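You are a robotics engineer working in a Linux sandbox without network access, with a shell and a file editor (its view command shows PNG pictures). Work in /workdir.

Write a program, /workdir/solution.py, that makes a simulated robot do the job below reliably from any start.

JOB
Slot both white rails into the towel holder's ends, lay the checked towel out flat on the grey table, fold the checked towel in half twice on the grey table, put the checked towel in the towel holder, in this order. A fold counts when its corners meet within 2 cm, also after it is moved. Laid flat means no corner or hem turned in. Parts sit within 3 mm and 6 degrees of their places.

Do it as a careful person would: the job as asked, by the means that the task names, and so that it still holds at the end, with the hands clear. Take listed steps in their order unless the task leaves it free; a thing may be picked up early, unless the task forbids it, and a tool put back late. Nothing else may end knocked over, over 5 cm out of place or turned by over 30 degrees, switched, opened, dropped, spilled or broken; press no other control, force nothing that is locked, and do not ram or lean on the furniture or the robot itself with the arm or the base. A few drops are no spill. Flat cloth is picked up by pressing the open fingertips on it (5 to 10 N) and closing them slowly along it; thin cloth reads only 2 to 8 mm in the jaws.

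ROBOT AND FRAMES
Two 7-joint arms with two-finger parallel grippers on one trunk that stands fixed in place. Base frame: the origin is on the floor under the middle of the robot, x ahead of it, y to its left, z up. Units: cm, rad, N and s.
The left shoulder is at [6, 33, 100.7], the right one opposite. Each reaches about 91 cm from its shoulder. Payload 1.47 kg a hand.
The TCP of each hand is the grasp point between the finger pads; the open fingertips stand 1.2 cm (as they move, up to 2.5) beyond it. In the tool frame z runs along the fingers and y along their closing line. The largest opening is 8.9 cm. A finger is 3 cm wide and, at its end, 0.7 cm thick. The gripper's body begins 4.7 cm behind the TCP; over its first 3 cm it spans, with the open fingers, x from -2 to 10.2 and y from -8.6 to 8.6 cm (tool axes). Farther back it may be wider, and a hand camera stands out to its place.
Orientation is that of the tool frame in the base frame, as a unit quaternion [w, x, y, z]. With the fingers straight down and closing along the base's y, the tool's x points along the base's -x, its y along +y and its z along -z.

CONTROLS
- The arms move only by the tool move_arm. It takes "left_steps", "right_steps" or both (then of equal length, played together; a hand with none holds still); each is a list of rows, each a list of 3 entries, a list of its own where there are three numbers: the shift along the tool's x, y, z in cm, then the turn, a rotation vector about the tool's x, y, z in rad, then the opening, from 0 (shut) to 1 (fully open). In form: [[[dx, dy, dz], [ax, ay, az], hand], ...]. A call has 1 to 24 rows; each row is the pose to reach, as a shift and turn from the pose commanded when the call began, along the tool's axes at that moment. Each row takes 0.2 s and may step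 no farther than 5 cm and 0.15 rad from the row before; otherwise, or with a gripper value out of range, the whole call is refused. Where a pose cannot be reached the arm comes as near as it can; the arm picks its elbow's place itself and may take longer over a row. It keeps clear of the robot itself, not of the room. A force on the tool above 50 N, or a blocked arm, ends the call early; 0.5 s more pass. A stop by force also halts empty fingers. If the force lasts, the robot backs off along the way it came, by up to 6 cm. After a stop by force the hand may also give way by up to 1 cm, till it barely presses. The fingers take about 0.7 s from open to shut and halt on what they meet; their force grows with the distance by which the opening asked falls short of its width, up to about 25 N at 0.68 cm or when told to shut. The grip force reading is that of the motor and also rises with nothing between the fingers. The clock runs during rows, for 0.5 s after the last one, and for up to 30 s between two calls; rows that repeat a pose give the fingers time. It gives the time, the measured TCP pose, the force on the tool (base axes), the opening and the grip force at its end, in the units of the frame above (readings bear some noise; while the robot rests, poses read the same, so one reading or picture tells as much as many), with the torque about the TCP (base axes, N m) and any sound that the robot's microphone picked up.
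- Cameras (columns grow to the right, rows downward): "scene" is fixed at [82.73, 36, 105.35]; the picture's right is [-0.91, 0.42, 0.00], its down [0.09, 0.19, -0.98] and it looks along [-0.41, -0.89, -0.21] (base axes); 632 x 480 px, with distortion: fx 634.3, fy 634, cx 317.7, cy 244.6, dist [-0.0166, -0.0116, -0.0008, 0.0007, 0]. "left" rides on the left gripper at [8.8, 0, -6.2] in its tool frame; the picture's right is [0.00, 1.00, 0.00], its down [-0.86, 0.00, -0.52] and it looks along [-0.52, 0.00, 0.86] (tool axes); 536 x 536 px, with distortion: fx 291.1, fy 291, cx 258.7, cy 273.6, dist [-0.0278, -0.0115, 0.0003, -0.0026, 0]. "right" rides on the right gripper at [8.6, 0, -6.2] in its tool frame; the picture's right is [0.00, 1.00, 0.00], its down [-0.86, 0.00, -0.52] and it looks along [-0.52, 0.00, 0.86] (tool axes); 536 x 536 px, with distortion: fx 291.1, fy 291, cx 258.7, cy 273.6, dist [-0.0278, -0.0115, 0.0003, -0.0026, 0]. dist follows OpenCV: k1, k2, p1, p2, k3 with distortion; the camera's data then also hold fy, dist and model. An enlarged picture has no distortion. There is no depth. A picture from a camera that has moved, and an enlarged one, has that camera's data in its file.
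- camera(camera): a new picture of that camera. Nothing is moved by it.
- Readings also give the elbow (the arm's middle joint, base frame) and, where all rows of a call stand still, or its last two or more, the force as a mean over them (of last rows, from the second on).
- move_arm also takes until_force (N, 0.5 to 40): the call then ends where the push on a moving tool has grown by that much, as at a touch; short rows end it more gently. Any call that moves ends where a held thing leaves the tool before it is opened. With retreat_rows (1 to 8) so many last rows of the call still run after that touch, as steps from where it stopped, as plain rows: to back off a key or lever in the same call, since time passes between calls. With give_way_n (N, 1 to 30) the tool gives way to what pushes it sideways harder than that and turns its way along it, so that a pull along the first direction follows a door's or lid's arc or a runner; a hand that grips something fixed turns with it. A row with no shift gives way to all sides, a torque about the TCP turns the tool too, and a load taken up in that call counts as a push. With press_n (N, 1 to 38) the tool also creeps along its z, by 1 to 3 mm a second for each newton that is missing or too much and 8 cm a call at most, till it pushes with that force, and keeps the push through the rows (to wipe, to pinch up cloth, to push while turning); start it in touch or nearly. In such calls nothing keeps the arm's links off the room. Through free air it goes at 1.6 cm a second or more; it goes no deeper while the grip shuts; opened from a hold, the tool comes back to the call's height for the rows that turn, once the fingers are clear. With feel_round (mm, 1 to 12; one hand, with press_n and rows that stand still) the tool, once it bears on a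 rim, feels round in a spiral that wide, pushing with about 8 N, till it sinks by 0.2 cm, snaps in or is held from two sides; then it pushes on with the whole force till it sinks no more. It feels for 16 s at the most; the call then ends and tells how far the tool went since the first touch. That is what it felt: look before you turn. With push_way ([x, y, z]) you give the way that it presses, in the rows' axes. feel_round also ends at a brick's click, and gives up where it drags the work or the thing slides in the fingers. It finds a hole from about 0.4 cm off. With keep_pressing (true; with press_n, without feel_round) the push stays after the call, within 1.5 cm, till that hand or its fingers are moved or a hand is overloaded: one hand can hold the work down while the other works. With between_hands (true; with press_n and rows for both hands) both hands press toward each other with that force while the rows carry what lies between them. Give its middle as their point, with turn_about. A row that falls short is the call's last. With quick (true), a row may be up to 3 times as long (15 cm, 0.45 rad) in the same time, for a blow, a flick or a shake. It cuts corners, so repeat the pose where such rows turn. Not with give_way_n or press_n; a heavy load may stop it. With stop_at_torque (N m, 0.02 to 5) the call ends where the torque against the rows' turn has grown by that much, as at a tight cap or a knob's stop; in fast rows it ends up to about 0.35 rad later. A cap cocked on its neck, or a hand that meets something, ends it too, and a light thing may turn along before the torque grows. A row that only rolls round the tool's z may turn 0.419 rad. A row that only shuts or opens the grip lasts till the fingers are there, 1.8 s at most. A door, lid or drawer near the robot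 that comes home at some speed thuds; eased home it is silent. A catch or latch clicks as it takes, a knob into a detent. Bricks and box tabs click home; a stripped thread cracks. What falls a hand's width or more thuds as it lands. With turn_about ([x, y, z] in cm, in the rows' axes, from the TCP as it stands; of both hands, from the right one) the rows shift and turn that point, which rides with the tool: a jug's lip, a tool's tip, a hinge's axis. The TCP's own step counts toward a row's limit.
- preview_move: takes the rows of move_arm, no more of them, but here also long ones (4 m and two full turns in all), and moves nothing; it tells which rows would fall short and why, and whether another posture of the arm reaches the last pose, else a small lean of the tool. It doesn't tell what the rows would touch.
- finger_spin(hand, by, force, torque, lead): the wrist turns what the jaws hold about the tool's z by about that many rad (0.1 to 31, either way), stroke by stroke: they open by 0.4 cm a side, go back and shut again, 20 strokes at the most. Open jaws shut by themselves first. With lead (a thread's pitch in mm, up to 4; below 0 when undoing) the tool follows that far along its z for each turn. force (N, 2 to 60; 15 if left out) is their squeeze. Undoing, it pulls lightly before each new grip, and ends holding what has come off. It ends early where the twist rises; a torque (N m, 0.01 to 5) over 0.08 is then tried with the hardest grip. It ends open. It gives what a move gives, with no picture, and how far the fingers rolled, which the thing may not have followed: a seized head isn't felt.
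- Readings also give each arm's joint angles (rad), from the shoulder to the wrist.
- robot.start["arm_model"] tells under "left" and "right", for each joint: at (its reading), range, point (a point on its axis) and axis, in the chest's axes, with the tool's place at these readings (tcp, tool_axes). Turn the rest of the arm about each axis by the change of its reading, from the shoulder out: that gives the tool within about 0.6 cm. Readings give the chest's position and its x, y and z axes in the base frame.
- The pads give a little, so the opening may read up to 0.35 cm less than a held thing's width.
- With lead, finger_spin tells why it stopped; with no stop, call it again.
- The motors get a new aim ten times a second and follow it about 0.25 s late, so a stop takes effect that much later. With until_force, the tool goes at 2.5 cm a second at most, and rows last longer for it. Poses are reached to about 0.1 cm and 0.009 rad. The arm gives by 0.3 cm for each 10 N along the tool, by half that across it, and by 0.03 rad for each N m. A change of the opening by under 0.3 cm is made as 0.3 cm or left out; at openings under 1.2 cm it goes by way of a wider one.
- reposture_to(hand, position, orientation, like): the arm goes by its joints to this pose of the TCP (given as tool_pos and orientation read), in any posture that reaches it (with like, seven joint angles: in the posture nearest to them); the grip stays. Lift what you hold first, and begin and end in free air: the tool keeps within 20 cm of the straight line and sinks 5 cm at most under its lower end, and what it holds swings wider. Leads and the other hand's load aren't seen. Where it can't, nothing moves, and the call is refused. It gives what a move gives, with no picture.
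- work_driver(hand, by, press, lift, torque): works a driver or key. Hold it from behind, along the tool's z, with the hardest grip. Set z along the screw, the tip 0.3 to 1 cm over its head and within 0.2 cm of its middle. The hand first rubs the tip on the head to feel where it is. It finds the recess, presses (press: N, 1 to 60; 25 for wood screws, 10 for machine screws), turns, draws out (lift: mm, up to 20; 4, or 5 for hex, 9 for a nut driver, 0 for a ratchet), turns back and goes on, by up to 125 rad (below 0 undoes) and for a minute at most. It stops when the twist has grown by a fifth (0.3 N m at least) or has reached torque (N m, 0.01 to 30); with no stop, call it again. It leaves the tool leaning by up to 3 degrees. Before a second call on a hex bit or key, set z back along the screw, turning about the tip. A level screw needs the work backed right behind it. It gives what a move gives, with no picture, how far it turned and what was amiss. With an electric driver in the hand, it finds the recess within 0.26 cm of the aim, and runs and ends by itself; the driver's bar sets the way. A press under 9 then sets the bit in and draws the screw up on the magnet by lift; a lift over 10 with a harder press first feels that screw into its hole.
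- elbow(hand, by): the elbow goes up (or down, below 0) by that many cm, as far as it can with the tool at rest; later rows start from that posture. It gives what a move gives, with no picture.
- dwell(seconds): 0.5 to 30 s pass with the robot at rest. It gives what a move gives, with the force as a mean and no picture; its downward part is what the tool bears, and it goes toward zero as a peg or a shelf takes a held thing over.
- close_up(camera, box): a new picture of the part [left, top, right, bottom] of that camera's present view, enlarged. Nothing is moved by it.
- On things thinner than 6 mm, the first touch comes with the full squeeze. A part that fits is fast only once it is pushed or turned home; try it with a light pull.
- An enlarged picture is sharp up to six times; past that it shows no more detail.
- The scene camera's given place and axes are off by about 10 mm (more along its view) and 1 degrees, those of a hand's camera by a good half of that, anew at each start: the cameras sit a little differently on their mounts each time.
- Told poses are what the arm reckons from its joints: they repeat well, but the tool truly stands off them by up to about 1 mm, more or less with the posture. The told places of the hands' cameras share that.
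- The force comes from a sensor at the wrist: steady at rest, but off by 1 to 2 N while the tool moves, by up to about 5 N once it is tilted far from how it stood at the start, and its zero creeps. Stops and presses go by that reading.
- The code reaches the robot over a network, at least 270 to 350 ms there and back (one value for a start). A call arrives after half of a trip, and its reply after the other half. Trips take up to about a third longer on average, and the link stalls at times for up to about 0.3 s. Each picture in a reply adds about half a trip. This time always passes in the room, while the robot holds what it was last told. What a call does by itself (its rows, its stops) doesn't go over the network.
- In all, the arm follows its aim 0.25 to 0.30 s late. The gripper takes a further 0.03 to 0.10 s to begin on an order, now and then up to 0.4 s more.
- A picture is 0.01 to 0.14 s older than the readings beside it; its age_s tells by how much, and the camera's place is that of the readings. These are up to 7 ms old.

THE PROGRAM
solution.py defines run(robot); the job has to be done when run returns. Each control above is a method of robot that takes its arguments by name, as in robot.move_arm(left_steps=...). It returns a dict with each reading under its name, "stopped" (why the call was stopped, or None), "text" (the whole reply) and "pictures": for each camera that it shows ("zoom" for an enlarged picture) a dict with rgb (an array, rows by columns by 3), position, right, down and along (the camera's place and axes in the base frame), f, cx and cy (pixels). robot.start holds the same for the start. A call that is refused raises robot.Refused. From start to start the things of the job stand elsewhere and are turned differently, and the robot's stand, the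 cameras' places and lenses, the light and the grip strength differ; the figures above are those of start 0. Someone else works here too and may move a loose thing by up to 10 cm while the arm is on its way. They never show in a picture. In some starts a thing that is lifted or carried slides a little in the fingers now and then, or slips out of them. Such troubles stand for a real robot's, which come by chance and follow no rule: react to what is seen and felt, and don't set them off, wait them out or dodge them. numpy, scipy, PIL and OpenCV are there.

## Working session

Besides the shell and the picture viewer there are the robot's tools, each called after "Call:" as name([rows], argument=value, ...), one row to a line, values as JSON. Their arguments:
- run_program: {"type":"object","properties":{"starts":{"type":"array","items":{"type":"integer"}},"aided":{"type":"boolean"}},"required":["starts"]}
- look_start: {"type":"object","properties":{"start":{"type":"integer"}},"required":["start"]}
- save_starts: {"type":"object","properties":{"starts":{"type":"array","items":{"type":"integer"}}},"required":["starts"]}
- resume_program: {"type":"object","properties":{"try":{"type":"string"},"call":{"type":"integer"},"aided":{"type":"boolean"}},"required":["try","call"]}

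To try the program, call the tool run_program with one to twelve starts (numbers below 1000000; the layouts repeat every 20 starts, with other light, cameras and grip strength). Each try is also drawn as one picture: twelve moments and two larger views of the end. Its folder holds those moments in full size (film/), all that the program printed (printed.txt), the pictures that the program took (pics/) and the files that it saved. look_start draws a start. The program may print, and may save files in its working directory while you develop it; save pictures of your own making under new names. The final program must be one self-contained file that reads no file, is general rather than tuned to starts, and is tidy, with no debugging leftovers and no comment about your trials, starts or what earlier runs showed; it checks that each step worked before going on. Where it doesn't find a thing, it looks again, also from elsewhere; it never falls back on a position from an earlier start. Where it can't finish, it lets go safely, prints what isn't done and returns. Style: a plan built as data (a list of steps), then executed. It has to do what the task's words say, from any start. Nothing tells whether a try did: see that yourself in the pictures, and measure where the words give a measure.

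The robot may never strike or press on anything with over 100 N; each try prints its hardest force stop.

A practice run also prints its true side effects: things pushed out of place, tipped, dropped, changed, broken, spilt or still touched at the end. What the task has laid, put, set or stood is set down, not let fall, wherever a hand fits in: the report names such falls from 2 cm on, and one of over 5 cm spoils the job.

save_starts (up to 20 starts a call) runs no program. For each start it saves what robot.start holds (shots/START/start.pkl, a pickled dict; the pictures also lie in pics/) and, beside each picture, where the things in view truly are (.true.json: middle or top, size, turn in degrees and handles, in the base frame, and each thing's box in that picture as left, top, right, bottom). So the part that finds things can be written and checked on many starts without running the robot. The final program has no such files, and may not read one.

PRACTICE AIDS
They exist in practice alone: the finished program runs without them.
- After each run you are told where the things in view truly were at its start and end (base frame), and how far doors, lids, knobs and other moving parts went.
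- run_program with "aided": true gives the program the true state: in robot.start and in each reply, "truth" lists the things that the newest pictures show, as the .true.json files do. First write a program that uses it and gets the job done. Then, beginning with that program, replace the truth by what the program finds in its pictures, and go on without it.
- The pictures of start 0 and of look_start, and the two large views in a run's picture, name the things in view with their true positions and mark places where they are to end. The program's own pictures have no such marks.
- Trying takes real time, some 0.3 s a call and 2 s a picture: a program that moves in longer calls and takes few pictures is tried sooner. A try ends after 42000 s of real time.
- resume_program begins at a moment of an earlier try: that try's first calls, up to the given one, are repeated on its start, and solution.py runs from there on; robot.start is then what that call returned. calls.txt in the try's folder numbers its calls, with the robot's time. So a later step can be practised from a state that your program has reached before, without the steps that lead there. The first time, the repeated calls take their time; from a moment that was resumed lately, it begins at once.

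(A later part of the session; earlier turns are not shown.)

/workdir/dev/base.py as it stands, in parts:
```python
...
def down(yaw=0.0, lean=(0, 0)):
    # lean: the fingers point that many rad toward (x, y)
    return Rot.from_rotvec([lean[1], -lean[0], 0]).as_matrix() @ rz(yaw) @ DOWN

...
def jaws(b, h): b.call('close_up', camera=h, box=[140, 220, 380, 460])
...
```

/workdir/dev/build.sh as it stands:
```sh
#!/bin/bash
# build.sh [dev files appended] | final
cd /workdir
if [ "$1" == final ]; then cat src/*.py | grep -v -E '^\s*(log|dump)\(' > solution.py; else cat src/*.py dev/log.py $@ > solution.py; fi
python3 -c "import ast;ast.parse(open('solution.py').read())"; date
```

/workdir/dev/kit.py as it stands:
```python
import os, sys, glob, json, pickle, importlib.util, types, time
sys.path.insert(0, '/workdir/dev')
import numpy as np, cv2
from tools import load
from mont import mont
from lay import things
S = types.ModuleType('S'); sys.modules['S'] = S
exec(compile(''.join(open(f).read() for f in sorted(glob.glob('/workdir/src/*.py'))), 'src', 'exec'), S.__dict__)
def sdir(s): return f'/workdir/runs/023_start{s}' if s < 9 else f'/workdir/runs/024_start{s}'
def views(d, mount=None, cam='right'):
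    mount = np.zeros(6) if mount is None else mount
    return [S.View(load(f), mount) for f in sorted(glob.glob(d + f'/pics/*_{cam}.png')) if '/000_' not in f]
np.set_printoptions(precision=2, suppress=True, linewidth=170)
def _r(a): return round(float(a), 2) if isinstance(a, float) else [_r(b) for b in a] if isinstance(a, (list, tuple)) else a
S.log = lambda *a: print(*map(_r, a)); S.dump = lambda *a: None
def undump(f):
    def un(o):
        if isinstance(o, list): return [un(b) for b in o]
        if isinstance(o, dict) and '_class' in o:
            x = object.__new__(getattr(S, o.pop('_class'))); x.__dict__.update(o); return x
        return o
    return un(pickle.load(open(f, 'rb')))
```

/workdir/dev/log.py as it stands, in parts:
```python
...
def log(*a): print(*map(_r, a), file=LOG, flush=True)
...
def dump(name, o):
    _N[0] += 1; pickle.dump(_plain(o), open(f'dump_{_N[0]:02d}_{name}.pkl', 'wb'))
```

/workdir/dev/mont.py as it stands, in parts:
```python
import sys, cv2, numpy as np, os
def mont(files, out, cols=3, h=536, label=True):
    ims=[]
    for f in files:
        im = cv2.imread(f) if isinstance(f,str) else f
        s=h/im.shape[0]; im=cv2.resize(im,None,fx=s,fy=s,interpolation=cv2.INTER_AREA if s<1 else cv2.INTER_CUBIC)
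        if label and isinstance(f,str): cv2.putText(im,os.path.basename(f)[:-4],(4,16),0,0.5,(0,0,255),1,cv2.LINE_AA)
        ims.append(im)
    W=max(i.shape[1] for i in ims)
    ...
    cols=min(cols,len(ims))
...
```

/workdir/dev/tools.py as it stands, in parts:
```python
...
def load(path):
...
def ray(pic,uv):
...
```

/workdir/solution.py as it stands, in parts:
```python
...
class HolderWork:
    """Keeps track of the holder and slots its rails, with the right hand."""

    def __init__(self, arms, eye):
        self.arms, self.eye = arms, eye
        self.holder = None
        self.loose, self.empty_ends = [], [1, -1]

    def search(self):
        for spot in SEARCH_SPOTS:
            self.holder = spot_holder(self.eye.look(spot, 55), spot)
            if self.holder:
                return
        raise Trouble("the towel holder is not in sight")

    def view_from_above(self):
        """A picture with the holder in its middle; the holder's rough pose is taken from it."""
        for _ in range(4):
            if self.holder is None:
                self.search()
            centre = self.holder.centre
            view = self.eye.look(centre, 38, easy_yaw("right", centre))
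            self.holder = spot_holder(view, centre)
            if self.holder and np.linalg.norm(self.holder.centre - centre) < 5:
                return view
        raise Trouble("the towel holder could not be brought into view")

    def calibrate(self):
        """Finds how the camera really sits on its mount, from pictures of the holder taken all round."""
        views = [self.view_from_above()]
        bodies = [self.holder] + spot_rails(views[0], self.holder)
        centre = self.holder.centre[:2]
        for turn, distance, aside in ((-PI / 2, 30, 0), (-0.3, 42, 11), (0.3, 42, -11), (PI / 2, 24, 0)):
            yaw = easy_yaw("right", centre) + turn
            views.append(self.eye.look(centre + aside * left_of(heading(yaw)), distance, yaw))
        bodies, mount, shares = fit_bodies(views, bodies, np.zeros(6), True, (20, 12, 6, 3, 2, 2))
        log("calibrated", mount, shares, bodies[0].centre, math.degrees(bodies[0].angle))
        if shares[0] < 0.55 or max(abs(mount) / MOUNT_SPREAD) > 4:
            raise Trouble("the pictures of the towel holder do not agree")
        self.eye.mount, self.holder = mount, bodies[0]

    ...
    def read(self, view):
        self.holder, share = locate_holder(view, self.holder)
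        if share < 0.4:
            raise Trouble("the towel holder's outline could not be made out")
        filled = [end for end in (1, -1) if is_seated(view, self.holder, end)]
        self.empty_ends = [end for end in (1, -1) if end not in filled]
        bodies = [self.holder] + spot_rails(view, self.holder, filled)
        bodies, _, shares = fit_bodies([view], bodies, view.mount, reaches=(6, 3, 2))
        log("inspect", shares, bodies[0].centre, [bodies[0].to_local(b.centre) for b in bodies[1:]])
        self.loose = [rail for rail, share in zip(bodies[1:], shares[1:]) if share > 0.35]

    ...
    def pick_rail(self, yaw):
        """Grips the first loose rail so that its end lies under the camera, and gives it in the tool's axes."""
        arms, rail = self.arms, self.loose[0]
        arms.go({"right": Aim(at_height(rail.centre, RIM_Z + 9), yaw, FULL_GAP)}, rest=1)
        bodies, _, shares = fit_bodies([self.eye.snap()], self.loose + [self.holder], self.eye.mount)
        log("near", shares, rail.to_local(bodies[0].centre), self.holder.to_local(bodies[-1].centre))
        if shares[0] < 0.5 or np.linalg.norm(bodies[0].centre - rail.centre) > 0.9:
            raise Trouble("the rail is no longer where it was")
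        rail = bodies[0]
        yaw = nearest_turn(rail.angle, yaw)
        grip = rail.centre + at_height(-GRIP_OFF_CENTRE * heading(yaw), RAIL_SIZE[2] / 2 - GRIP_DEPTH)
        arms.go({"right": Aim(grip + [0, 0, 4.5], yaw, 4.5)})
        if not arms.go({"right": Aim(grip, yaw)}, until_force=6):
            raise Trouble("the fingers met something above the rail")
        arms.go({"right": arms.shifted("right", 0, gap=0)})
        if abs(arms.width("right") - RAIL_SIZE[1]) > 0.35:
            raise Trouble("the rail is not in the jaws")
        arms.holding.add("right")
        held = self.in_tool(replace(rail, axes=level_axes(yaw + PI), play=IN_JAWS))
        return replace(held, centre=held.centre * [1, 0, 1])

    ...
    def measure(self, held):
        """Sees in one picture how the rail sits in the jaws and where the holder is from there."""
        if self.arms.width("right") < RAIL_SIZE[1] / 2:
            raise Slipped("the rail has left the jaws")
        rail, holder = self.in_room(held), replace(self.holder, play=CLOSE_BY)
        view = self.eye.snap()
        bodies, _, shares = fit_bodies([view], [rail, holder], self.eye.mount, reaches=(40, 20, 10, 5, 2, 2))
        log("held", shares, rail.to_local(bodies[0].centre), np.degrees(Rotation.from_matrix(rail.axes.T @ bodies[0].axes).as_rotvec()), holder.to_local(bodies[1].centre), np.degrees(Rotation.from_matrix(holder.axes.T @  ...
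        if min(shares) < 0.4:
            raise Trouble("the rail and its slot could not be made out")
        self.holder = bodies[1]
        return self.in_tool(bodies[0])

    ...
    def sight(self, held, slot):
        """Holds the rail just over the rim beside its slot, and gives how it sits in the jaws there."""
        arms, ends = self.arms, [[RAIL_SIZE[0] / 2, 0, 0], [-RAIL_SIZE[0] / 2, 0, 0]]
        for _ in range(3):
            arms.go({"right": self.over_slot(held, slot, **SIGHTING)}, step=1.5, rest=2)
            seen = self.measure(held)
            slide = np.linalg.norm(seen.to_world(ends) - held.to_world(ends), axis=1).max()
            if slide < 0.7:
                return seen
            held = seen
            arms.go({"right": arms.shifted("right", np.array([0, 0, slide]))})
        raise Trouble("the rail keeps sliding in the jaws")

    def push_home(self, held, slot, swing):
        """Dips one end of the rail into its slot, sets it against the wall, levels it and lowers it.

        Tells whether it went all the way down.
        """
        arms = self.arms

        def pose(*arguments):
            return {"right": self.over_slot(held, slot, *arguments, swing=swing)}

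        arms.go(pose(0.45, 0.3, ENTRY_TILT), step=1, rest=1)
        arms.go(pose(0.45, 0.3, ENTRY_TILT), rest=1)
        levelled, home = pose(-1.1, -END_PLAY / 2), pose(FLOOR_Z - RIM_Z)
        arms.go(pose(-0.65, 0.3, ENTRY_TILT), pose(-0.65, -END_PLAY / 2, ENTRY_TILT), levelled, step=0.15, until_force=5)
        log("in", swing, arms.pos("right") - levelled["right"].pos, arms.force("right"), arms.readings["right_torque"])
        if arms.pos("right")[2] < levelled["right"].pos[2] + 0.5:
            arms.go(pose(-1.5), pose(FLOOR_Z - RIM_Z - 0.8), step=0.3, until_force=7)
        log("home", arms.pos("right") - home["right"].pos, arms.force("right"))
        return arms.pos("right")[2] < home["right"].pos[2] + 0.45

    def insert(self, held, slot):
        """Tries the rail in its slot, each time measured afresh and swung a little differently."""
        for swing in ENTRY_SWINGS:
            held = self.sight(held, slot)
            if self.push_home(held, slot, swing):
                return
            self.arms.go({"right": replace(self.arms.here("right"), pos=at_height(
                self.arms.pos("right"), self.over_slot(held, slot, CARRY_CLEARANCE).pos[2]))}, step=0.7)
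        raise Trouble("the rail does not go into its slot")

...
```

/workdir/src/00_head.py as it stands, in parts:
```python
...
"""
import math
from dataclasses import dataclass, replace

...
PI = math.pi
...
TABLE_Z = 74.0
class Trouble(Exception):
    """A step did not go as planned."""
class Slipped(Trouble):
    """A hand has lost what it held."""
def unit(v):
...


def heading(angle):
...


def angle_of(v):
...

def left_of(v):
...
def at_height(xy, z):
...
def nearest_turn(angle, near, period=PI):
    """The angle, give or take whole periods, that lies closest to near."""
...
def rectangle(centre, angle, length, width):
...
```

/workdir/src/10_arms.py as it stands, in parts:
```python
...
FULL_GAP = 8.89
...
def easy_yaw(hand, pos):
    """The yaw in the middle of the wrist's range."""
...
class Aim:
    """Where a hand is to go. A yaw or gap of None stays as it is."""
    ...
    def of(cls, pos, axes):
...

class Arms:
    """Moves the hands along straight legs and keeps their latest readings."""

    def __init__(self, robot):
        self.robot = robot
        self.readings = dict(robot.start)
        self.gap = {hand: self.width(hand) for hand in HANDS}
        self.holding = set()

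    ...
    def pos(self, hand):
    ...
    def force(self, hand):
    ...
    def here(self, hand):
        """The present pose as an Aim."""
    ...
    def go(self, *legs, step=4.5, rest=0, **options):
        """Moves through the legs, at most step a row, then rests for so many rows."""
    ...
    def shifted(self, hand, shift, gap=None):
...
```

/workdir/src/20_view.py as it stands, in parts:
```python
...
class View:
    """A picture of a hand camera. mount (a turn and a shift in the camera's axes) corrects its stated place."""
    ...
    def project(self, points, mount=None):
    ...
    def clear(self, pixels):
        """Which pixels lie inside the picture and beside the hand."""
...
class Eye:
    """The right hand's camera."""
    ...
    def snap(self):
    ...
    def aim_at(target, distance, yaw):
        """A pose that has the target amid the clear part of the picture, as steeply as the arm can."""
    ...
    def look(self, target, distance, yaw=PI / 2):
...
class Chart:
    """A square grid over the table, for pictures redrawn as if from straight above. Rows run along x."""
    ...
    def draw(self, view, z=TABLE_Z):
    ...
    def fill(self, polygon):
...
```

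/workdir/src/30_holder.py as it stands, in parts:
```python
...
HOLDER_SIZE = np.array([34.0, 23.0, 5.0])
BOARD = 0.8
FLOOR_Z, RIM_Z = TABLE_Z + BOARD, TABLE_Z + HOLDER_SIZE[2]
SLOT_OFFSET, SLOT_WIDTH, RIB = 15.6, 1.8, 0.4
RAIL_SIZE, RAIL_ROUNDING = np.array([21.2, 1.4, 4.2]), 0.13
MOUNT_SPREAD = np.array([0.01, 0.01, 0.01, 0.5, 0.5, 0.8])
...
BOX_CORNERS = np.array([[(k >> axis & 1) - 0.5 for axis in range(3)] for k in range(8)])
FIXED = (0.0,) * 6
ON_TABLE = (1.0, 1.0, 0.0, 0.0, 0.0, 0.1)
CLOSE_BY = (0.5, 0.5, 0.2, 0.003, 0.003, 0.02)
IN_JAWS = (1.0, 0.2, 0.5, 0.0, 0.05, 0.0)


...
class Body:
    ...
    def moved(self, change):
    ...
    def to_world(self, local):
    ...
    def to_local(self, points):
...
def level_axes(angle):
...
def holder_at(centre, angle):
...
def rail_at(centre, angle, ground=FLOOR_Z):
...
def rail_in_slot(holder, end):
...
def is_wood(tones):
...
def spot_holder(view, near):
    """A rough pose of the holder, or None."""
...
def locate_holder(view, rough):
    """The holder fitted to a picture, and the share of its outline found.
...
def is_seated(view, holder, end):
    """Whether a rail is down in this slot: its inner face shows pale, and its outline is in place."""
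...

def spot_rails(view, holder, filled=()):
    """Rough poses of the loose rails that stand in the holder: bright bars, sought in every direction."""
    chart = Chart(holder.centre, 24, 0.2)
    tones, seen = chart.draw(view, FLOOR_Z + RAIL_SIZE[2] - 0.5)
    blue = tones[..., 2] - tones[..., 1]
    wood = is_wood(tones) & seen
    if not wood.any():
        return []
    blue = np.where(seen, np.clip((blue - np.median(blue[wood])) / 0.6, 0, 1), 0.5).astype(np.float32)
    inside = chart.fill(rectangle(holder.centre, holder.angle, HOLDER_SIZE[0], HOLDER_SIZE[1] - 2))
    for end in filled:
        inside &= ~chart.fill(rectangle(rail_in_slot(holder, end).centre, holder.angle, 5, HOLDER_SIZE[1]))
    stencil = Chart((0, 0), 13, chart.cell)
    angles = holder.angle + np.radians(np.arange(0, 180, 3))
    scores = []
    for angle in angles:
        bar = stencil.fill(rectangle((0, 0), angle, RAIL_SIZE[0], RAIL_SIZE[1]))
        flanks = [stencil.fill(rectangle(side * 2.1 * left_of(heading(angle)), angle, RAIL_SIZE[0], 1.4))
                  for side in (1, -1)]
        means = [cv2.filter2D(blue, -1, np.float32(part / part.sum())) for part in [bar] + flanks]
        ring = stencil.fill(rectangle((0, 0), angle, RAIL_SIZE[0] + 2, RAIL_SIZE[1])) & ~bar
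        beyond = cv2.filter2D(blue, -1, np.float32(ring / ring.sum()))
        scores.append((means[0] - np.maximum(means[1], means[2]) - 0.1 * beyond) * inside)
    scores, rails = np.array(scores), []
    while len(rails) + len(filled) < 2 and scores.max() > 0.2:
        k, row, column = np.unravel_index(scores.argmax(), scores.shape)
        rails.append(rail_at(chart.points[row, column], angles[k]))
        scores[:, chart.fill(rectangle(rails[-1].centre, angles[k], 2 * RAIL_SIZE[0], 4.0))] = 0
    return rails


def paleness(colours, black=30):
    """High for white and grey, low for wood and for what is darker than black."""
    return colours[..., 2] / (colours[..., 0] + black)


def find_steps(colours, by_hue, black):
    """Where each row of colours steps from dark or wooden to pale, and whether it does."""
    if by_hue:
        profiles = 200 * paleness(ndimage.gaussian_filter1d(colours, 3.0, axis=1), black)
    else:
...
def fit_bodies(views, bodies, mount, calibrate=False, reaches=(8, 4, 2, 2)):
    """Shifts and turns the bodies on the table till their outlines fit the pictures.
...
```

View /workdir/tmp/m.png

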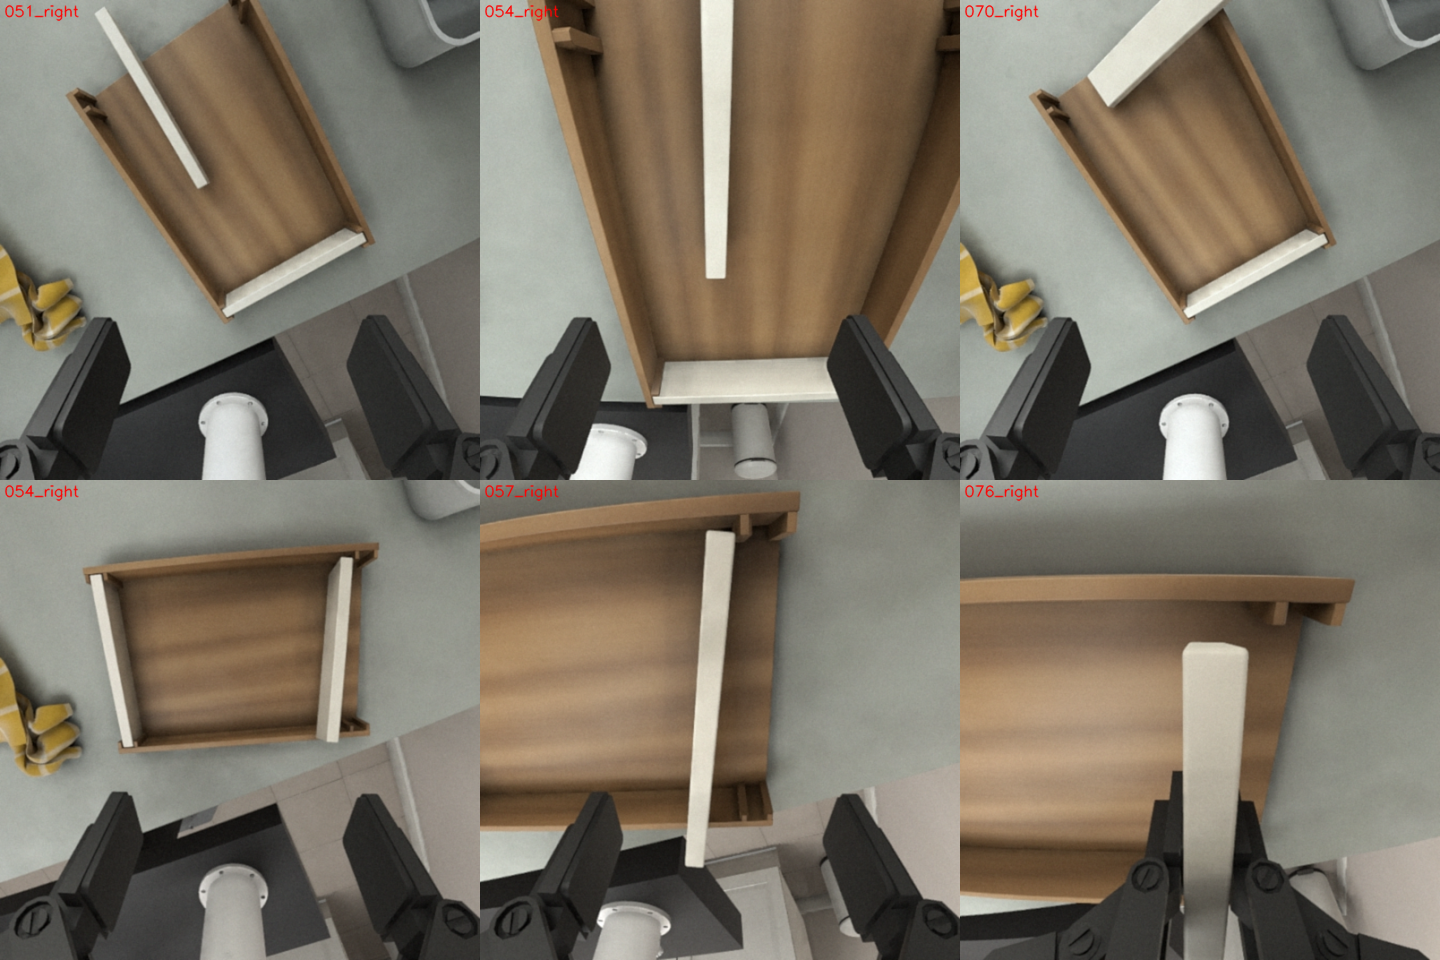

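```bash
cd /workdir
python3 - <<'E'
p='src/30_holder.py'; s=open(p).read()
s=s.replace('''IN_JAWS = (1.0, 0.2, 0.5, 0.0, 0.05, 0.0)''','''IN_JAWS = (1.0, 0.2, 0.5, 0.0, 0.05, 0.0)
FALLEN = (1.0, 1.0, 1.0, 0.03, 0.1, 0.1)''')
a=s.index("def spot_rails"); b=s.index("def paleness")
s=s[:a]+'''def spot_rails(view, holder, filled=()):
    """Rough poses of the loose rails in and about the holder: bright bars, sought in every direction."""
    chart = Chart(holder.centre, 34, 0.25)
    tones, seen = chart.draw(view, FLOOR_Z + RAIL_SIZE[2] - 0.5)
    blue = tones[..., 2] - tones[..., 1]
    wood = is_wood(tones) & seen
    if not wood.any():
        return []
    white = np.interp(blue - np.median(blue[wood]), [0, 0.6, 1.1], [0, 0.7, 1])
    white = np.where(seen, white, 0.5).astype(np.float32)
    inside = chart.fill(rectangle(holder.centre, holder.angle, HOLDER_SIZE[0] + 6, HOLDER_SIZE[1]))
    for end in filled:
        inside &= ~chart.fill(rectangle(rail_in_slot(holder, end).centre, holder.angle, 5, HOLDER_SIZE[1]))
    stencil = Chart((0, 0), 13, chart.cell)
    shapes = list(itertools.product(holder.angle + np.radians(np.arange(0, 180, 3)), RAIL_SIZE[1:]))
    scores = []
    for angle, width in shapes:
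        bar = stencil.fill(rectangle((0, 0), angle, RAIL_SIZE[0], width))
        tips = stencil.fill(rectangle((0, 0), angle, RAIL_SIZE[0] + 2, width)) & ~bar
        flanks = [stencil.fill(rectangle(side * (width / 2 + 1.4) * left_of(heading(angle)), angle, RAIL_SIZE[0], 1.4))
                  for side in (1, -1)]
        bar, tips, *flanks = (cv2.filter2D(white, -1, np.float32(part / part.sum())) for part in [bar, tips] + flanks)
        scores.append((bar - 0.8 * np.maximum(*flanks) - 0.2 * np.minimum(*flanks) - 0.1 * tips) * inside)
    scores, rails = np.array(scores), []
    while len(rails) + len(filled) < 2 and scores.max() > 0.15:
        k, row, column = np.unravel_index(scores.argmax(), scores.shape)
        log("  spotted", float(scores.max()), shapes[k][1])
        rails.append(rail_at(chart.points[row, column], shapes[k][0]))
        scores[:, chart.fill(rectangle(rails[-1].centre, shapes[k][0], 2 * RAIL_SIZE[0], 5.0))] = 0
    return rails


def resting_poses(view, rough):
    """How a rail spotted in this picture may rest: on edge or on its side, each end on the floor or propped up."""
    lens = view.pose()[0]
    rays = rough.to_world(RAIL_SIZE * [[0.5, 0, 0.4], [-0.5, 0, 0.4]]) - lens
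    for roll, height in ((0.0, RAIL_SIZE[2]), (-PI / 2, RAIL_SIZE[1])):
        for props in ((0, 0), (0, 4.2), (4.2, 0), (0, 2), (2, 0), (4.2, 4.2)):
            tops = lens + rays * ((FLOOR_Z + height + np.array(props) - lens[2]) / rays[:, 2])[:, None]
            along = unit(tops[0] - tops[1])
            axes = level_axes(angle_of(along)) @ Rotation.from_euler("xy", [roll, -math.asin(along[2])]).as_matrix()
            yield replace(rough, centre=tops.mean(0) - [0, 0, height / 2], axes=axes, play=FALLEN)


def locate_rail(views, rough, others):
    """The pose of a loose rail that fits the pictures best, and the share of its outline found."""
    best, best_share = None, 0.0
    for guess in resting_poses(views[0], rough):
        bodies, _, shares = fit_bodies(views, [guess] + others, views[0].mount, reaches=(14, 7, 3, 2))
        log("  guess", shares[0], others[-1].to_local(bodies[0].centre), bodies[0].axes[2])
        if shares[0] > best_share:
            best, best_share = bodies[0], shares[0]
        if best_share > 0.85:
            break
    return best, best_share


'''+s[b:]
open(p,'w').write(s)
p='src/00_head.py'; s=open(p).read()
s=s.replace("import math\n","import itertools\nimport math\n")
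open(p,'w').write(s)
p='src/10_arms.py'; s=open(p).read()
s=s.replace('''class Arms:''','''PARKED = {"left": Aim(np.array([28.0, 38.0, 108.0]), PI, FULL_GAP), "right": Aim(np.array([28.0, -38.0, 108.0]), PI, FULL_GAP)}


class Arms:''')
open(p,'w').write(s)
E
cat > src/40_rails.py <<'E'
# ---------------------------------------------------------------- slotting the rails

ENTRY_TILT = 0.047
ENTRY_SWINGS = (0.0, 0.009, -0.009)
CARRY_CLEARANCE = 2.0
SIGHTING = {"height": 0.8, "short": 0.4, "inward": 3.8}
END_PLAY = (HOLDER_SIZE[1] - 2 * BOARD - RAIL_SIZE[0]) / 2
SEARCH_SPOTS = [(50, -48), (50, -15), (45, -70), (70, -40), (50, 10)]
HANDOVER_SPOT, HANDOVER_ROLL = np.array([44.0, -4.0, 94.0]), -0.62


def rail_held(point, turn=(0, 0, 0)):
    """A rail in the axes of a hand that grips this point of it, turned so from straight onto its top edge."""
    tool = Rotation.from_euler("zyx", turn).as_matrix() @ np.diag([1.0, -1.0, -1.0])
    return replace(rail_at((0, 0), 0), centre=-np.asarray(point, float) @ tool, axes=tool.T, play=IN_JAWS)


BY_FACES = rail_held([3, 0, 1.1])
BY_EDGES = rail_held([3, -1.65, 0], (0, 0, PI / 2))
BY_FAR_END = rail_held([-8, 0, 1.3], (PI, -0.5, 0))


def hand_for(held, rail, back=0.0, gap=None):
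    """The hand's pose that has the rail as held, or so far back from that."""
    axes = rail.axes @ held.axes.T
    return replace(Aim.of(rail.centre - axes @ (held.centre + [0, 0, back]), axes), gap=gap)


class HolderWork:
    """Keeps track of the holder and slots its rails, with the right hand."""

    def __init__(self, arms, eye):
        self.arms, self.eye = arms, eye
        self.holder = self.overview = self.held = None
        self.loose, self.filled = [], []

    def search(self):
        for spot in SEARCH_SPOTS:
            self.holder = spot_holder(self.eye.look(spot, 55), spot)
            if self.holder:
                return
        raise Trouble("the towel holder is not in sight")

    def view_from_above(self):
        """A picture with the holder in its middle; the holder's rough pose is taken from it."""
        for _ in range(4):
            if self.holder is None:
                self.search()
            before = self.holder
            view = self.eye.look(before.centre, 38, easy_yaw("right", before.centre))
            self.holder = spot_holder(view, before.centre)
            if self.holder:
                self.holder = holder_at(self.holder.centre, nearest_turn(self.holder.angle, before.angle))
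                if np.linalg.norm(self.holder.centre - before.centre) < 5:
                    return view
        raise Trouble("the towel holder could not be brought into view")

    def calibrate(self):
        """Finds how the camera really sits on its mount, from pictures of the holder taken all round."""
        views = [self.view_from_above()]
        bodies = [self.holder] + spot_rails(views[0], self.holder)
        centre = self.holder.centre[:2]
        for turn, distance, aside in ((-PI / 2, 30, 0), (-0.3, 42, 11), (0.3, 42, -11), (PI / 2, 24, 0)):
            yaw = easy_yaw("right", centre) + turn
            views.append(self.eye.look(centre + aside * left_of(heading(yaw)), distance, yaw))
        bodies, mount, shares = fit_bodies(views, bodies, np.zeros(6), True, (20, 12, 6, 3, 2, 2))
        log("calibrated", mount, shares, bodies[0].centre, math.degrees(bodies[0].angle))
        if shares[0] < 0.55 or max(abs(mount) / MOUNT_SPREAD) > 4:
            raise Trouble("the pictures of the towel holder do not agree")
        self.eye.mount, self.holder = mount, bodies[0]

    def inspect(self):
        """Looks where the holder is, whether the rails pushed home are still there, and where loose ones are."""
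        self.overview = self.view_from_above()
        self.holder, share = locate_holder(self.overview, self.holder)
        if share < 0.4:
            raise Trouble("the towel holder's outline could not be made out")
        self.filled = [end for end in self.filled if is_seated(self.overview, self.holder, end)]
        self.loose = spot_rails(self.overview, self.holder, self.filled)
        log("inspect", share, self.holder.centre, self.filled, [self.holder.to_local(b.centre) for b in self.loose])

    def choose_way(self):
        """Which slot the first loose rail goes to, the wall that the camera is to be over, and the yaw to grip with.

        The turn on the way is to pass by the other rail, and the wrist is to stay well within its range.
        """
        rail, ways = self.loose[0], []
        for end, half_turns, side in itertools.product({1, -1} - set(self.filled), (0, 1), (1, -1)):
            spot = self.holder.to_world([end * (SLOT_OFFSET - SIGHTING["inward"]), 0, 0])
            yaw = nearest_turn(rail.angle + half_turns * PI, easy_yaw("right", rail.centre), 2 * PI)
            turn = nearest_turn(self.holder.angle + side * PI / 2 - yaw, 0, 2 * PI)
            swept = at_height([spot[:2] + along * heading(yaw + share * turn)
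                               for along in range(-10, 11) for share in np.linspace(0, 1, 10)], TABLE_Z)
            crosses = any((abs(other.to_local(swept)[:, :2]) < RAIL_SIZE[:2] / 2 + 0.3).all(1).any()
                          for other in self.loose[1:])
            strain = max(abs(yaw - easy_yaw("right", rail.centre)), abs(yaw + turn - easy_yaw("right", spot)))
            ways.append((strain + 10 * (strain > 2.45) + 2 * crosses + 0.2 * abs(turn), end, side, yaw))
        return min(ways)[1:]

    def examine_rail(self, yaw):
        """The first loose rail's full pose, from pictures of both its sides; its x points against the yaw."""
        rough = rail_at(self.loose[0].centre, yaw + PI)
        views = [self.overview] + [self.eye.look(rough.centre[:2] + aside * left_of(heading(yaw)), 30, yaw)
                                   for aside in (13, -13)]
        slotted = [replace(rail_in_slot(self.holder, end), play=FIXED) for end in self.filled]
        dump("examine", (views, rough, self.loose[1:] + slotted + [self.holder]))
        rail, share = locate_rail(views, rough, self.loose[1:] + slotted + [self.holder])
        if share < 0.5:
            raise Trouble("the rail could not be made out")
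        return rail

    def grip(self, hand, held, rail, width):
        """Comes onto the rail from 4.5 cm away and shuts the jaws on it."""
        arms = self.arms
        arms.go({hand: hand_for(held, rail, 4.5, width + 2.6)})
        if not arms.go({hand: hand_for(held, rail)}, until_force=6):
            raise Trouble("the fingers met something on their way to the rail")
        arms.go({hand: arms.shifted(hand, 0, gap=0)})
        if abs(arms.width(hand) - width) > 0.35:
            raise Trouble("the rail is not in the jaws")
        arms.holding = {hand}

    def pick_rail(self, yaw):
        """Takes up the first loose rail by its faces, with one end under the camera."""
        rail = self.examine_rail(yaw)
        upright = rail.axes[2, 2] > 0.7
        self.held = BY_FACES if upright else BY_EDGES
        self.arms.go({"right": hand_for(self.held, rail, 10, FULL_GAP)}, rest=1)
        bodies = [replace(rail, play=ON_TABLE if upright else FALLEN)] + self.loose[1:] + [self.holder]
        bodies, _, shares = fit_bodies([self.eye.snap()], bodies, self.eye.mount)
        log("near", shares, rail.to_local(bodies[0].centre), self.holder.to_local(bodies[-1].centre))
        if shares[0] < 0.4 or np.linalg.norm(bodies[0].centre - rail.centre) > 1.2:
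            raise Trouble("the rail is no longer where it was")
        self.grip("right", self.held, rail, RAIL_SIZE[1 if upright else 2])
        self.lift_clear()
        if not upright:
            self.turn_upright()

    def turn_upright(self):
        """Passes a rail that is held by its edges to the left hand, and takes it back by its faces."""
        arms = self.arms
        level = replace(BY_FACES, centre=HANDOVER_SPOT, axes=level_axes(-PI / 2))
        rolled = level.moved([0, 0, 0, HANDOVER_ROLL, 0, 0])
        arms.go({"right": replace(arms.here("right"), pos=at_height(arms.pos("right"), HANDOVER_SPOT[2]))},
                {"right": hand_for(BY_EDGES, rolled), "left": hand_for(BY_FAR_END, rolled, 14)}, step=3)
        self.grip("left", BY_FAR_END, rolled, RAIL_SIZE[1])
        arms.go({"right": hand_for(BY_EDGES, rolled, gap=7)}, {"right": hand_for(BY_EDGES, rolled, 9)})
        arms.go({"right": hand_for(BY_FACES, level, 12), "left": hand_for(BY_FAR_END, level)})
        self.grip("right", BY_FACES, level, RAIL_SIZE[1])
        self.held = BY_FACES
        arms.go({"left": hand_for(BY_FAR_END, level, gap=4)}, {"left": hand_for(BY_FAR_END, level, 9)},
                {"left": PARKED["left"]})

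    def rail_in_hand(self):
        axes = self.arms.axes("right")
        return replace(self.held, centre=self.arms.pos("right") + axes @ self.held.centre, axes=axes @ self.held.axes)

    def lift_clear(self):
        """Lifts the rail straight up till it is clear of the holder's rim."""
        lowest = self.rail_in_hand().to_world(BOX_CORNERS * RAIL_SIZE)[:, 2].min()
        rise = np.array([0, 0, max(0.0, RIM_Z + CARRY_CLEARANCE - lowest)])
        self.arms.go({"right": self.arms.shifted("right", rise)}, step=1.2)

    def over_slot(self, slot, height, short=0.0, tilt=0.0, inward=0.0, swing=0.0):
        """The move that has the rail's end under the camera so high above the rim and so far short of home.

        slot names the holder's end and the wall that the camera is over. tilt raises the rail's other end and
        swing moves it aside.
        """
        end, side = slot
        axes = self.holder.axes @ level_axes(swing - side * PI / 2) @ Rotation.from_euler("y", tilt).as_matrix()
        corner = self.holder.to_world([end * (SLOT_OFFSET - inward), side * (short - RAIL_SIZE[0] / 2),
                                       HOLDER_SIZE[2] + height])
        rail = replace(self.held, centre=corner - axes @ (RAIL_SIZE * [0.5, 0, -0.5]), axes=axes)
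        return {"right": hand_for(self.held, rail)}

    def carry(self, slot):
        """Brings the rail along the holder, and then turns it across, beside its slot."""
        spot = self.holder.to_world([slot[0] * (SLOT_OFFSET - SIGHTING["inward"]), 0, 0])
        lengthwise = self.holder.axes[:, 0] * self.holder.axes[:, 0].dot(spot - self.rail_in_hand().centre)
        self.arms.go({"right": self.arms.shifted("right", lengthwise)},
                     self.over_slot(slot, **dict(SIGHTING, height=CARRY_CLEARANCE)), step=2)

    def measure(self):
        """Sees in one picture how the rail sits in the jaws and where the holder is; gives how far the rail slid."""
        if self.arms.width("right") < RAIL_SIZE[1] / 2:
            raise Slipped("the rail has left the jaws")
        expected, holder = self.rail_in_hand(), replace(self.holder, play=CLOSE_BY)
        (rail, holder), _, shares = fit_bodies([self.eye.snap()], [expected, holder], self.eye.mount,
                                               reaches=(40, 20, 10, 5, 2, 2))
        log("held", shares, expected.to_local(rail.centre), np.degrees(Rotation.from_matrix(expected.axes.T @ rail.axes).as_rotvec()), self.holder.to_local(holder.centre))
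        if min(shares) < 0.4:
            raise Trouble("the rail and its slot could not be made out")
        axes, ends = self.arms.axes("right"), RAIL_SIZE * [[0.5, 0, 0], [-0.5, 0, 0]]
        self.holder = holder
        self.held = replace(rail, centre=(rail.centre - self.arms.pos("right")) @ axes, axes=axes.T @ rail.axes)
        if self.held.to_local([[1.5, 0, 2.5], [-1.5, 0, 2.5]])[:, 2].min() < -RAIL_SIZE[2] / 2 - 0.1:
            raise Trouble("the rail sits too deep in the jaws")
        return np.linalg.norm(rail.to_world(ends) - expected.to_world(ends), axis=1).max()

    def sight(self, slot):
        """Holds the rail just over the rim beside its slot till it is seen to sit still in the jaws."""
        for _ in range(4):
            self.arms.go(self.over_slot(slot, **SIGHTING), step=1.5, rest=2)
            if self.measure() < 0.7:
                return
            self.lift_clear()
        raise Trouble("the rail keeps sliding in the jaws")

    def push_home(self, slot, swing):
        """Dips one end of the rail into its slot, sets it against the wall, levels it and lowers it.

        Tells whether it went all the way down.
        """
        arms = self.arms

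        def pose(*arguments):
            return self.over_slot(slot, *arguments, swing=swing)

        arms.go(pose(0.45, 0.3, ENTRY_TILT), step=1, rest=1)
        arms.go(pose(0.45, 0.3, ENTRY_TILT), rest=1)
        levelled = pose(-1.1, -END_PLAY / 2)
        arms.go(pose(-0.65, 0.3, ENTRY_TILT), pose(-0.65, -END_PLAY / 2, ENTRY_TILT), levelled,
                step=0.15, until_force=5)
        log("in", swing, arms.pos("right") - levelled["right"].pos, arms.force("right"), arms.readings["right_torque"])
        if arms.pos("right")[2] < levelled["right"].pos[2] + 0.5:
            arms.go(pose(-1.5), pose(FLOOR_Z - RIM_Z - 0.8), step=0.3, until_force=7)
        log("home", arms.pos("right") - pose(FLOOR_Z - RIM_Z)["right"].pos, arms.force("right"))
        return arms.pos("right")[2] < pose(FLOOR_Z - RIM_Z)["right"].pos[2] + 0.45

    def stand_back(self):
        """Stands the held rail lengthwise in the holder, away from the other loose one."""
        aside = sum(-math.copysign(4.0, self.holder.to_local(other.centre)[1]) for other in self.loose[1:])
        angle = nearest_turn(self.holder.angle, easy_yaw("right", self.holder.centre) + PI)
        spot = self.holder.to_world([0, aside, 0])
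        self.lift_clear()
        self.arms.go({"right": hand_for(self.held, rail_at(spot, angle, RIM_Z + CARRY_CLEARANCE))}, step=2)
        self.arms.go({"right": hand_for(self.held, rail_at(spot, angle, FLOOR_Z - 1))}, step=0.4, until_force=6)

    def insert(self, slot):
        """Tries the rail in its slot, each time measured afresh and swung a little differently."""
        self.carry(slot)
        for swing in ENTRY_SWINGS:
            self.sight(slot)
            if self.push_home(slot, swing):
                return
            self.lift_clear()
        raise Trouble("the rail does not go into its slot")

    def slot_rail(self):
        """Slots a loose rail; if it will not go in, it is stood back in the holder."""
        arms = self.arms
        if not self.loose:
            raise Trouble("no loose rail is in sight")
        end, side, yaw = self.choose_way()
        try:
            self.pick_rail(yaw)
            self.insert((end, side))
            self.filled.append(end)
        except Trouble as trouble:
            if arms.holding == {"right"} and not isinstance(trouble, Slipped):
                self.stand_back()
            raise
        finally:
            arms.holding.clear()
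            arms.go({"right": arms.shifted("right", 0, gap=arms.width("right") + 2.6)},
                    {"right": arms.shifted("right", np.array([0, 0, 10]))})


E
cat > dev/r1.py <<'E'
def run(robot):
    arms = Arms(robot); eye = Eye(arms); work = HolderWork(arms, eye)
    arms.go({'left': PARKED['left'], 'right': eye.aim_at([50, -48, 74], 55, PI / 2)})
    for k in range(7):
        try:
            if not eye.mount.any():
                work.calibrate()
                if robot.start['t'] > 1: work.filled = [1, -1]
            work.inspect()
            if len(work.filled) == 2: break
            work.slot_rail()
        except Trouble as t:
            log('TROUBLE', repr(t), arms.readings['t'], arms.width('right'))
    log('END', work.filled, len(work.loose), arms.readings['t'])
E
bash dev/build.sh dev/r1.py
cat > dev/t9.py <<'E'
from kit import *
for f in sys.argv[1:]:
    v=S.View(load(f),np.zeros(6)); c=v.pose()[0]
    h=S.spot_holder(v,c); h,sh=S.locate_holder(v,h)
    filled=[e for e in (1,-1) if S.is_seated(v,h,e)]
    t=time.time(); r=S.spot_rails(v,h,filled); print(f,filled,[(h.to_local(x.centre),round(np.degrees(x.angle-h.angle))) for x in r],time.time()-t)
E
python3 dev/t9.py runs/030_start36/pics/{051,070}_right.png runs/030_start2/pics/054_right.png runs/030_start2{2,3}/pics/019_right.png | grep -v " end"
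```

```text
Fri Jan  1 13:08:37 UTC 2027
  spotted 0.6 1.4
  spotted 0.48 1.4
runs/030_start36/pics/051_right.png [] [(array([10.09,  3.37,  2.9 ]), -183), (array([-16.  ,   0.67,   2.9 ]), 90)] 2.1918156147003174
  spotted 0.2 4.2
runs/030_start36/pics/070_right.png [-1] [(array([15.41, -6.19,  2.9 ]), 99)] 2.006514549255371
  spotted 0.68 1.4
runs/030_start2/pics/054_right.png [1] [(array([-12.34,   0.53,   2.9 ]), 84)] 2.202864408493042Traceback (most recent call last):
  File "/workdir/dev/t9.py", line 3, in <module>
    v=S.View(load(f),np.zeros(6)); c=v.pose()[0]
             ~~~~^^^
  File "/workdir/dev/tools.py", line 4, in load
    d=json.load(open(path+'.json')); d={k:(np.array(v,float) if isinstance(v,list) else v) for k,v in d.items()}
                ~~~~^^^^^^^^^^^^^^
FileNotFoundError: [Errno 2] No such file or directory: 'runs/030_start22/pics/019_right.json'
```

Call:
resume_program(try="030_start36", call=55, aided=true)

```text
start 36: the program ran to its end; ended at 202 s after 41 calls; force stops 0; side effects: none; picture: runs/031_start36/film.png
truly, at the start (base frame, cm): towel holder middle [44.7, -53.3, 76.5], turned 93.0 degrees; white rail middle [44.9, -56.9, 76.9], turned -177.0 degrees; white rail middle [44.5, -49.7, 76.9], turned -177.0 degrees; checked towel middle [46.0, -15.2, 76.3], its own corners [[36.2, -16.8, 74.1], [42.9, -24.6, 74.9], [59.2, -6.7, 74.1], [40.2, -18.6, 78.7]], 18% lying open; grey table top [58.5, -28.0, 74.0], turned 90.0 degrees; towel holder top [44.7, -53.3, 74.8], turned 93.0 degrees
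truly, at the end (base frame, cm): towel holder middle [44.8, -53.3, 76.5], turned 93.0 degrees; white rail middle [29.2, -54.1, 76.9], turned 93.0 degrees; white rail middle [59.7, -57.9, 78.4], turned 95.0 degrees; checked towel middle [46.0, -15.2, 76.3], its own corners [[36.2, -16.8, 74.1], [42.9, -24.6, 74.9], [59.2, -6.7, 74.1], [40.2, -18.6, 78.7]], 18% lying open; grey table top [58.5, -28.0, 74.0], turned 90.0 degrees; towel holder top [44.8, -53.3, 74.8], turned 93.0 degrees
```

```bash
cd /workdir; cut -c1-160 runs/031_start36/log.txt | head -40; ls runs/031_start36/*.pkl | head -3
cat > dev/t10.py <<'E'
from kit import *
views,rough,others=undump(sys.argv[1])
rail,share=S.locate_rail(views,rough,others); print(share,rail.centre,rail.axes)
ims=[]
for v in views:
    im=v.rgb[...,::-1].copy()
    for b,col in ((rough,(255,0,0)),(rail,(0,0,255))):
        P=v.project(b.to_world(S.BOX_CORNERS*S.RAIL_SIZE))
        for a,c in S.BOX_EDGES: cv2.line(im,tuple(np.int32(P[a]*16)),tuple(np.int32(P[c]*16)),col,1,cv2.LINE_AA,4)
    ims.append(im)
mont(ims,'/workdir/tmp/m.png',3,536)
E
python3 dev/t10.py $(ls runs/031_start36/*.pkl | head -1) | tail -4
```

```text
  spotted 0.45 1.4
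  spotted 0.21 4.2
calibrated [-0.    0.    0.01 -0.27 -0.28  0.88] [0.73, 0.84, 0.0] [ 44.86 -53.45  74.  ] 3.06
  end 1 0.79 0.82173806 0.4710927 0.15 [-1.35  1.24  0.  ] 7.53
  end -1 1.0 0.7793538 0.4710927 0.83 [ 0.02 -0.1   0.  ] 0.17
  spotted 0.19 4.2
inspect 0.65 [ 44.86 -53.45  74.  ] [-1] [array([-17.4 ,  11.69,   2.9 ])]
TROUBLE Trouble("right hand out of reach, approached as far as the arm can: row 6 (row 6: the arm would meet the robot's body; short by 0.4 cm and 0.017 rad)") 
  end -1 1.0 0.78363925 0.47176495 0.84 [ 0.03 -0.08  0.  ] 0.13
  spotted 0.19 4.2
inspect 0.66 [ 44.84 -53.45  74.  ] [-1] [array([-17.4 ,  11.69,   2.9 ])]
TROUBLE Trouble("right hand out of reach, approached as far as the arm can: row 6 (row 6: the arm would meet the robot's body; short by 0.4 cm and 0.017 rad)") 
  end -1 1.0 0.7838461 0.47293645 0.84 [ 0.04 -0.08  0.  ] 0.13
  spotted 0.18 4.2
inspect 0.67 [ 44.87 -53.45  74.  ] [-1] [array([-17.16,  11.67,   2.9 ])]
TROUBLE Trouble("right hand out of reach, approached as far as the arm can: row 7 (row 7: the arm would meet the robot's body; short by 4.2 cm and 0.105 rad)") 
  end -1 1.0 0.7823258 0.473109 0.83 [ 0.03 -0.1   0.  ] 0.12
  spotted 0.19 4.2
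inspect 0.67 [ 44.86 -53.44  74.  ] [-1] [array([-17.4 ,  11.69,   2.9 ])]
TROUBLE Trouble("right hand out of reach, approached as far as the arm can: row 6 (row 6: the arm would meet the robot's body; short by 0.4 cm and 0.017 rad)") 
  end -1 1.0 0.78243005 0.46525145 0.84 [ 0.04 -0.1   0.  ] 0.12
  spotted 0.19 4.2
inspect 0.65 [ 44.83 -53.46  74.  ] [-1] [array([-17.4 ,  11.69,   2.9 ])]
TROUBLE Trouble("right hand out of reach, approached as far as the arm can: row 7 (row 7: the arm would meet the robot's body; short by 4.5 cm and 0.122 rad)") 
  end -1 1.0 0.7827964 0.47164536 0.83 [ 0.03 -0.09  0.  ] 0.08
  spotted 0.2 4.2
inspect 0.66 [ 44.84 -53.45  74.  ] [-1] [array([-17.41,  11.69,   2.9 ])]
TROUBLE Trouble("right hand out of reach, approached as far as the arm can: row 7 (row 7: the arm would meet the robot's body; short by 4.5 cm and 0.122 rad)") 
  end -1 1.0 0.7900486 0.47947583 0.84 [ 0.03 -0.08  0.  ] 0.13
  spotted 0.19 4.2
inspect 0.67 [ 44.85 -53.45  74.  ] [-1] [array([-17.41,  11.69,   2.9 ])]
TROUBLE Trouble("right hand out of reach, approached as far as the arm can: row 7 (row 7: the arm would meet the robot's body; short by 4.5 cm and 0.122 rad)") 
END [-1] 1 201.6ls: cannot access 'runs/031_start36/*.pkl': No such file or directory
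ls: cannot access 'runs/031_start36/*.pkl': No such file or directory
Traceback (most recent call last):
  File "/workdir/dev/t10.py", line 2, in <module>
    views,rough,others=undump(sys.argv[1])
                              ~~~~~~~~^^^
IndexError: list index out of range
```

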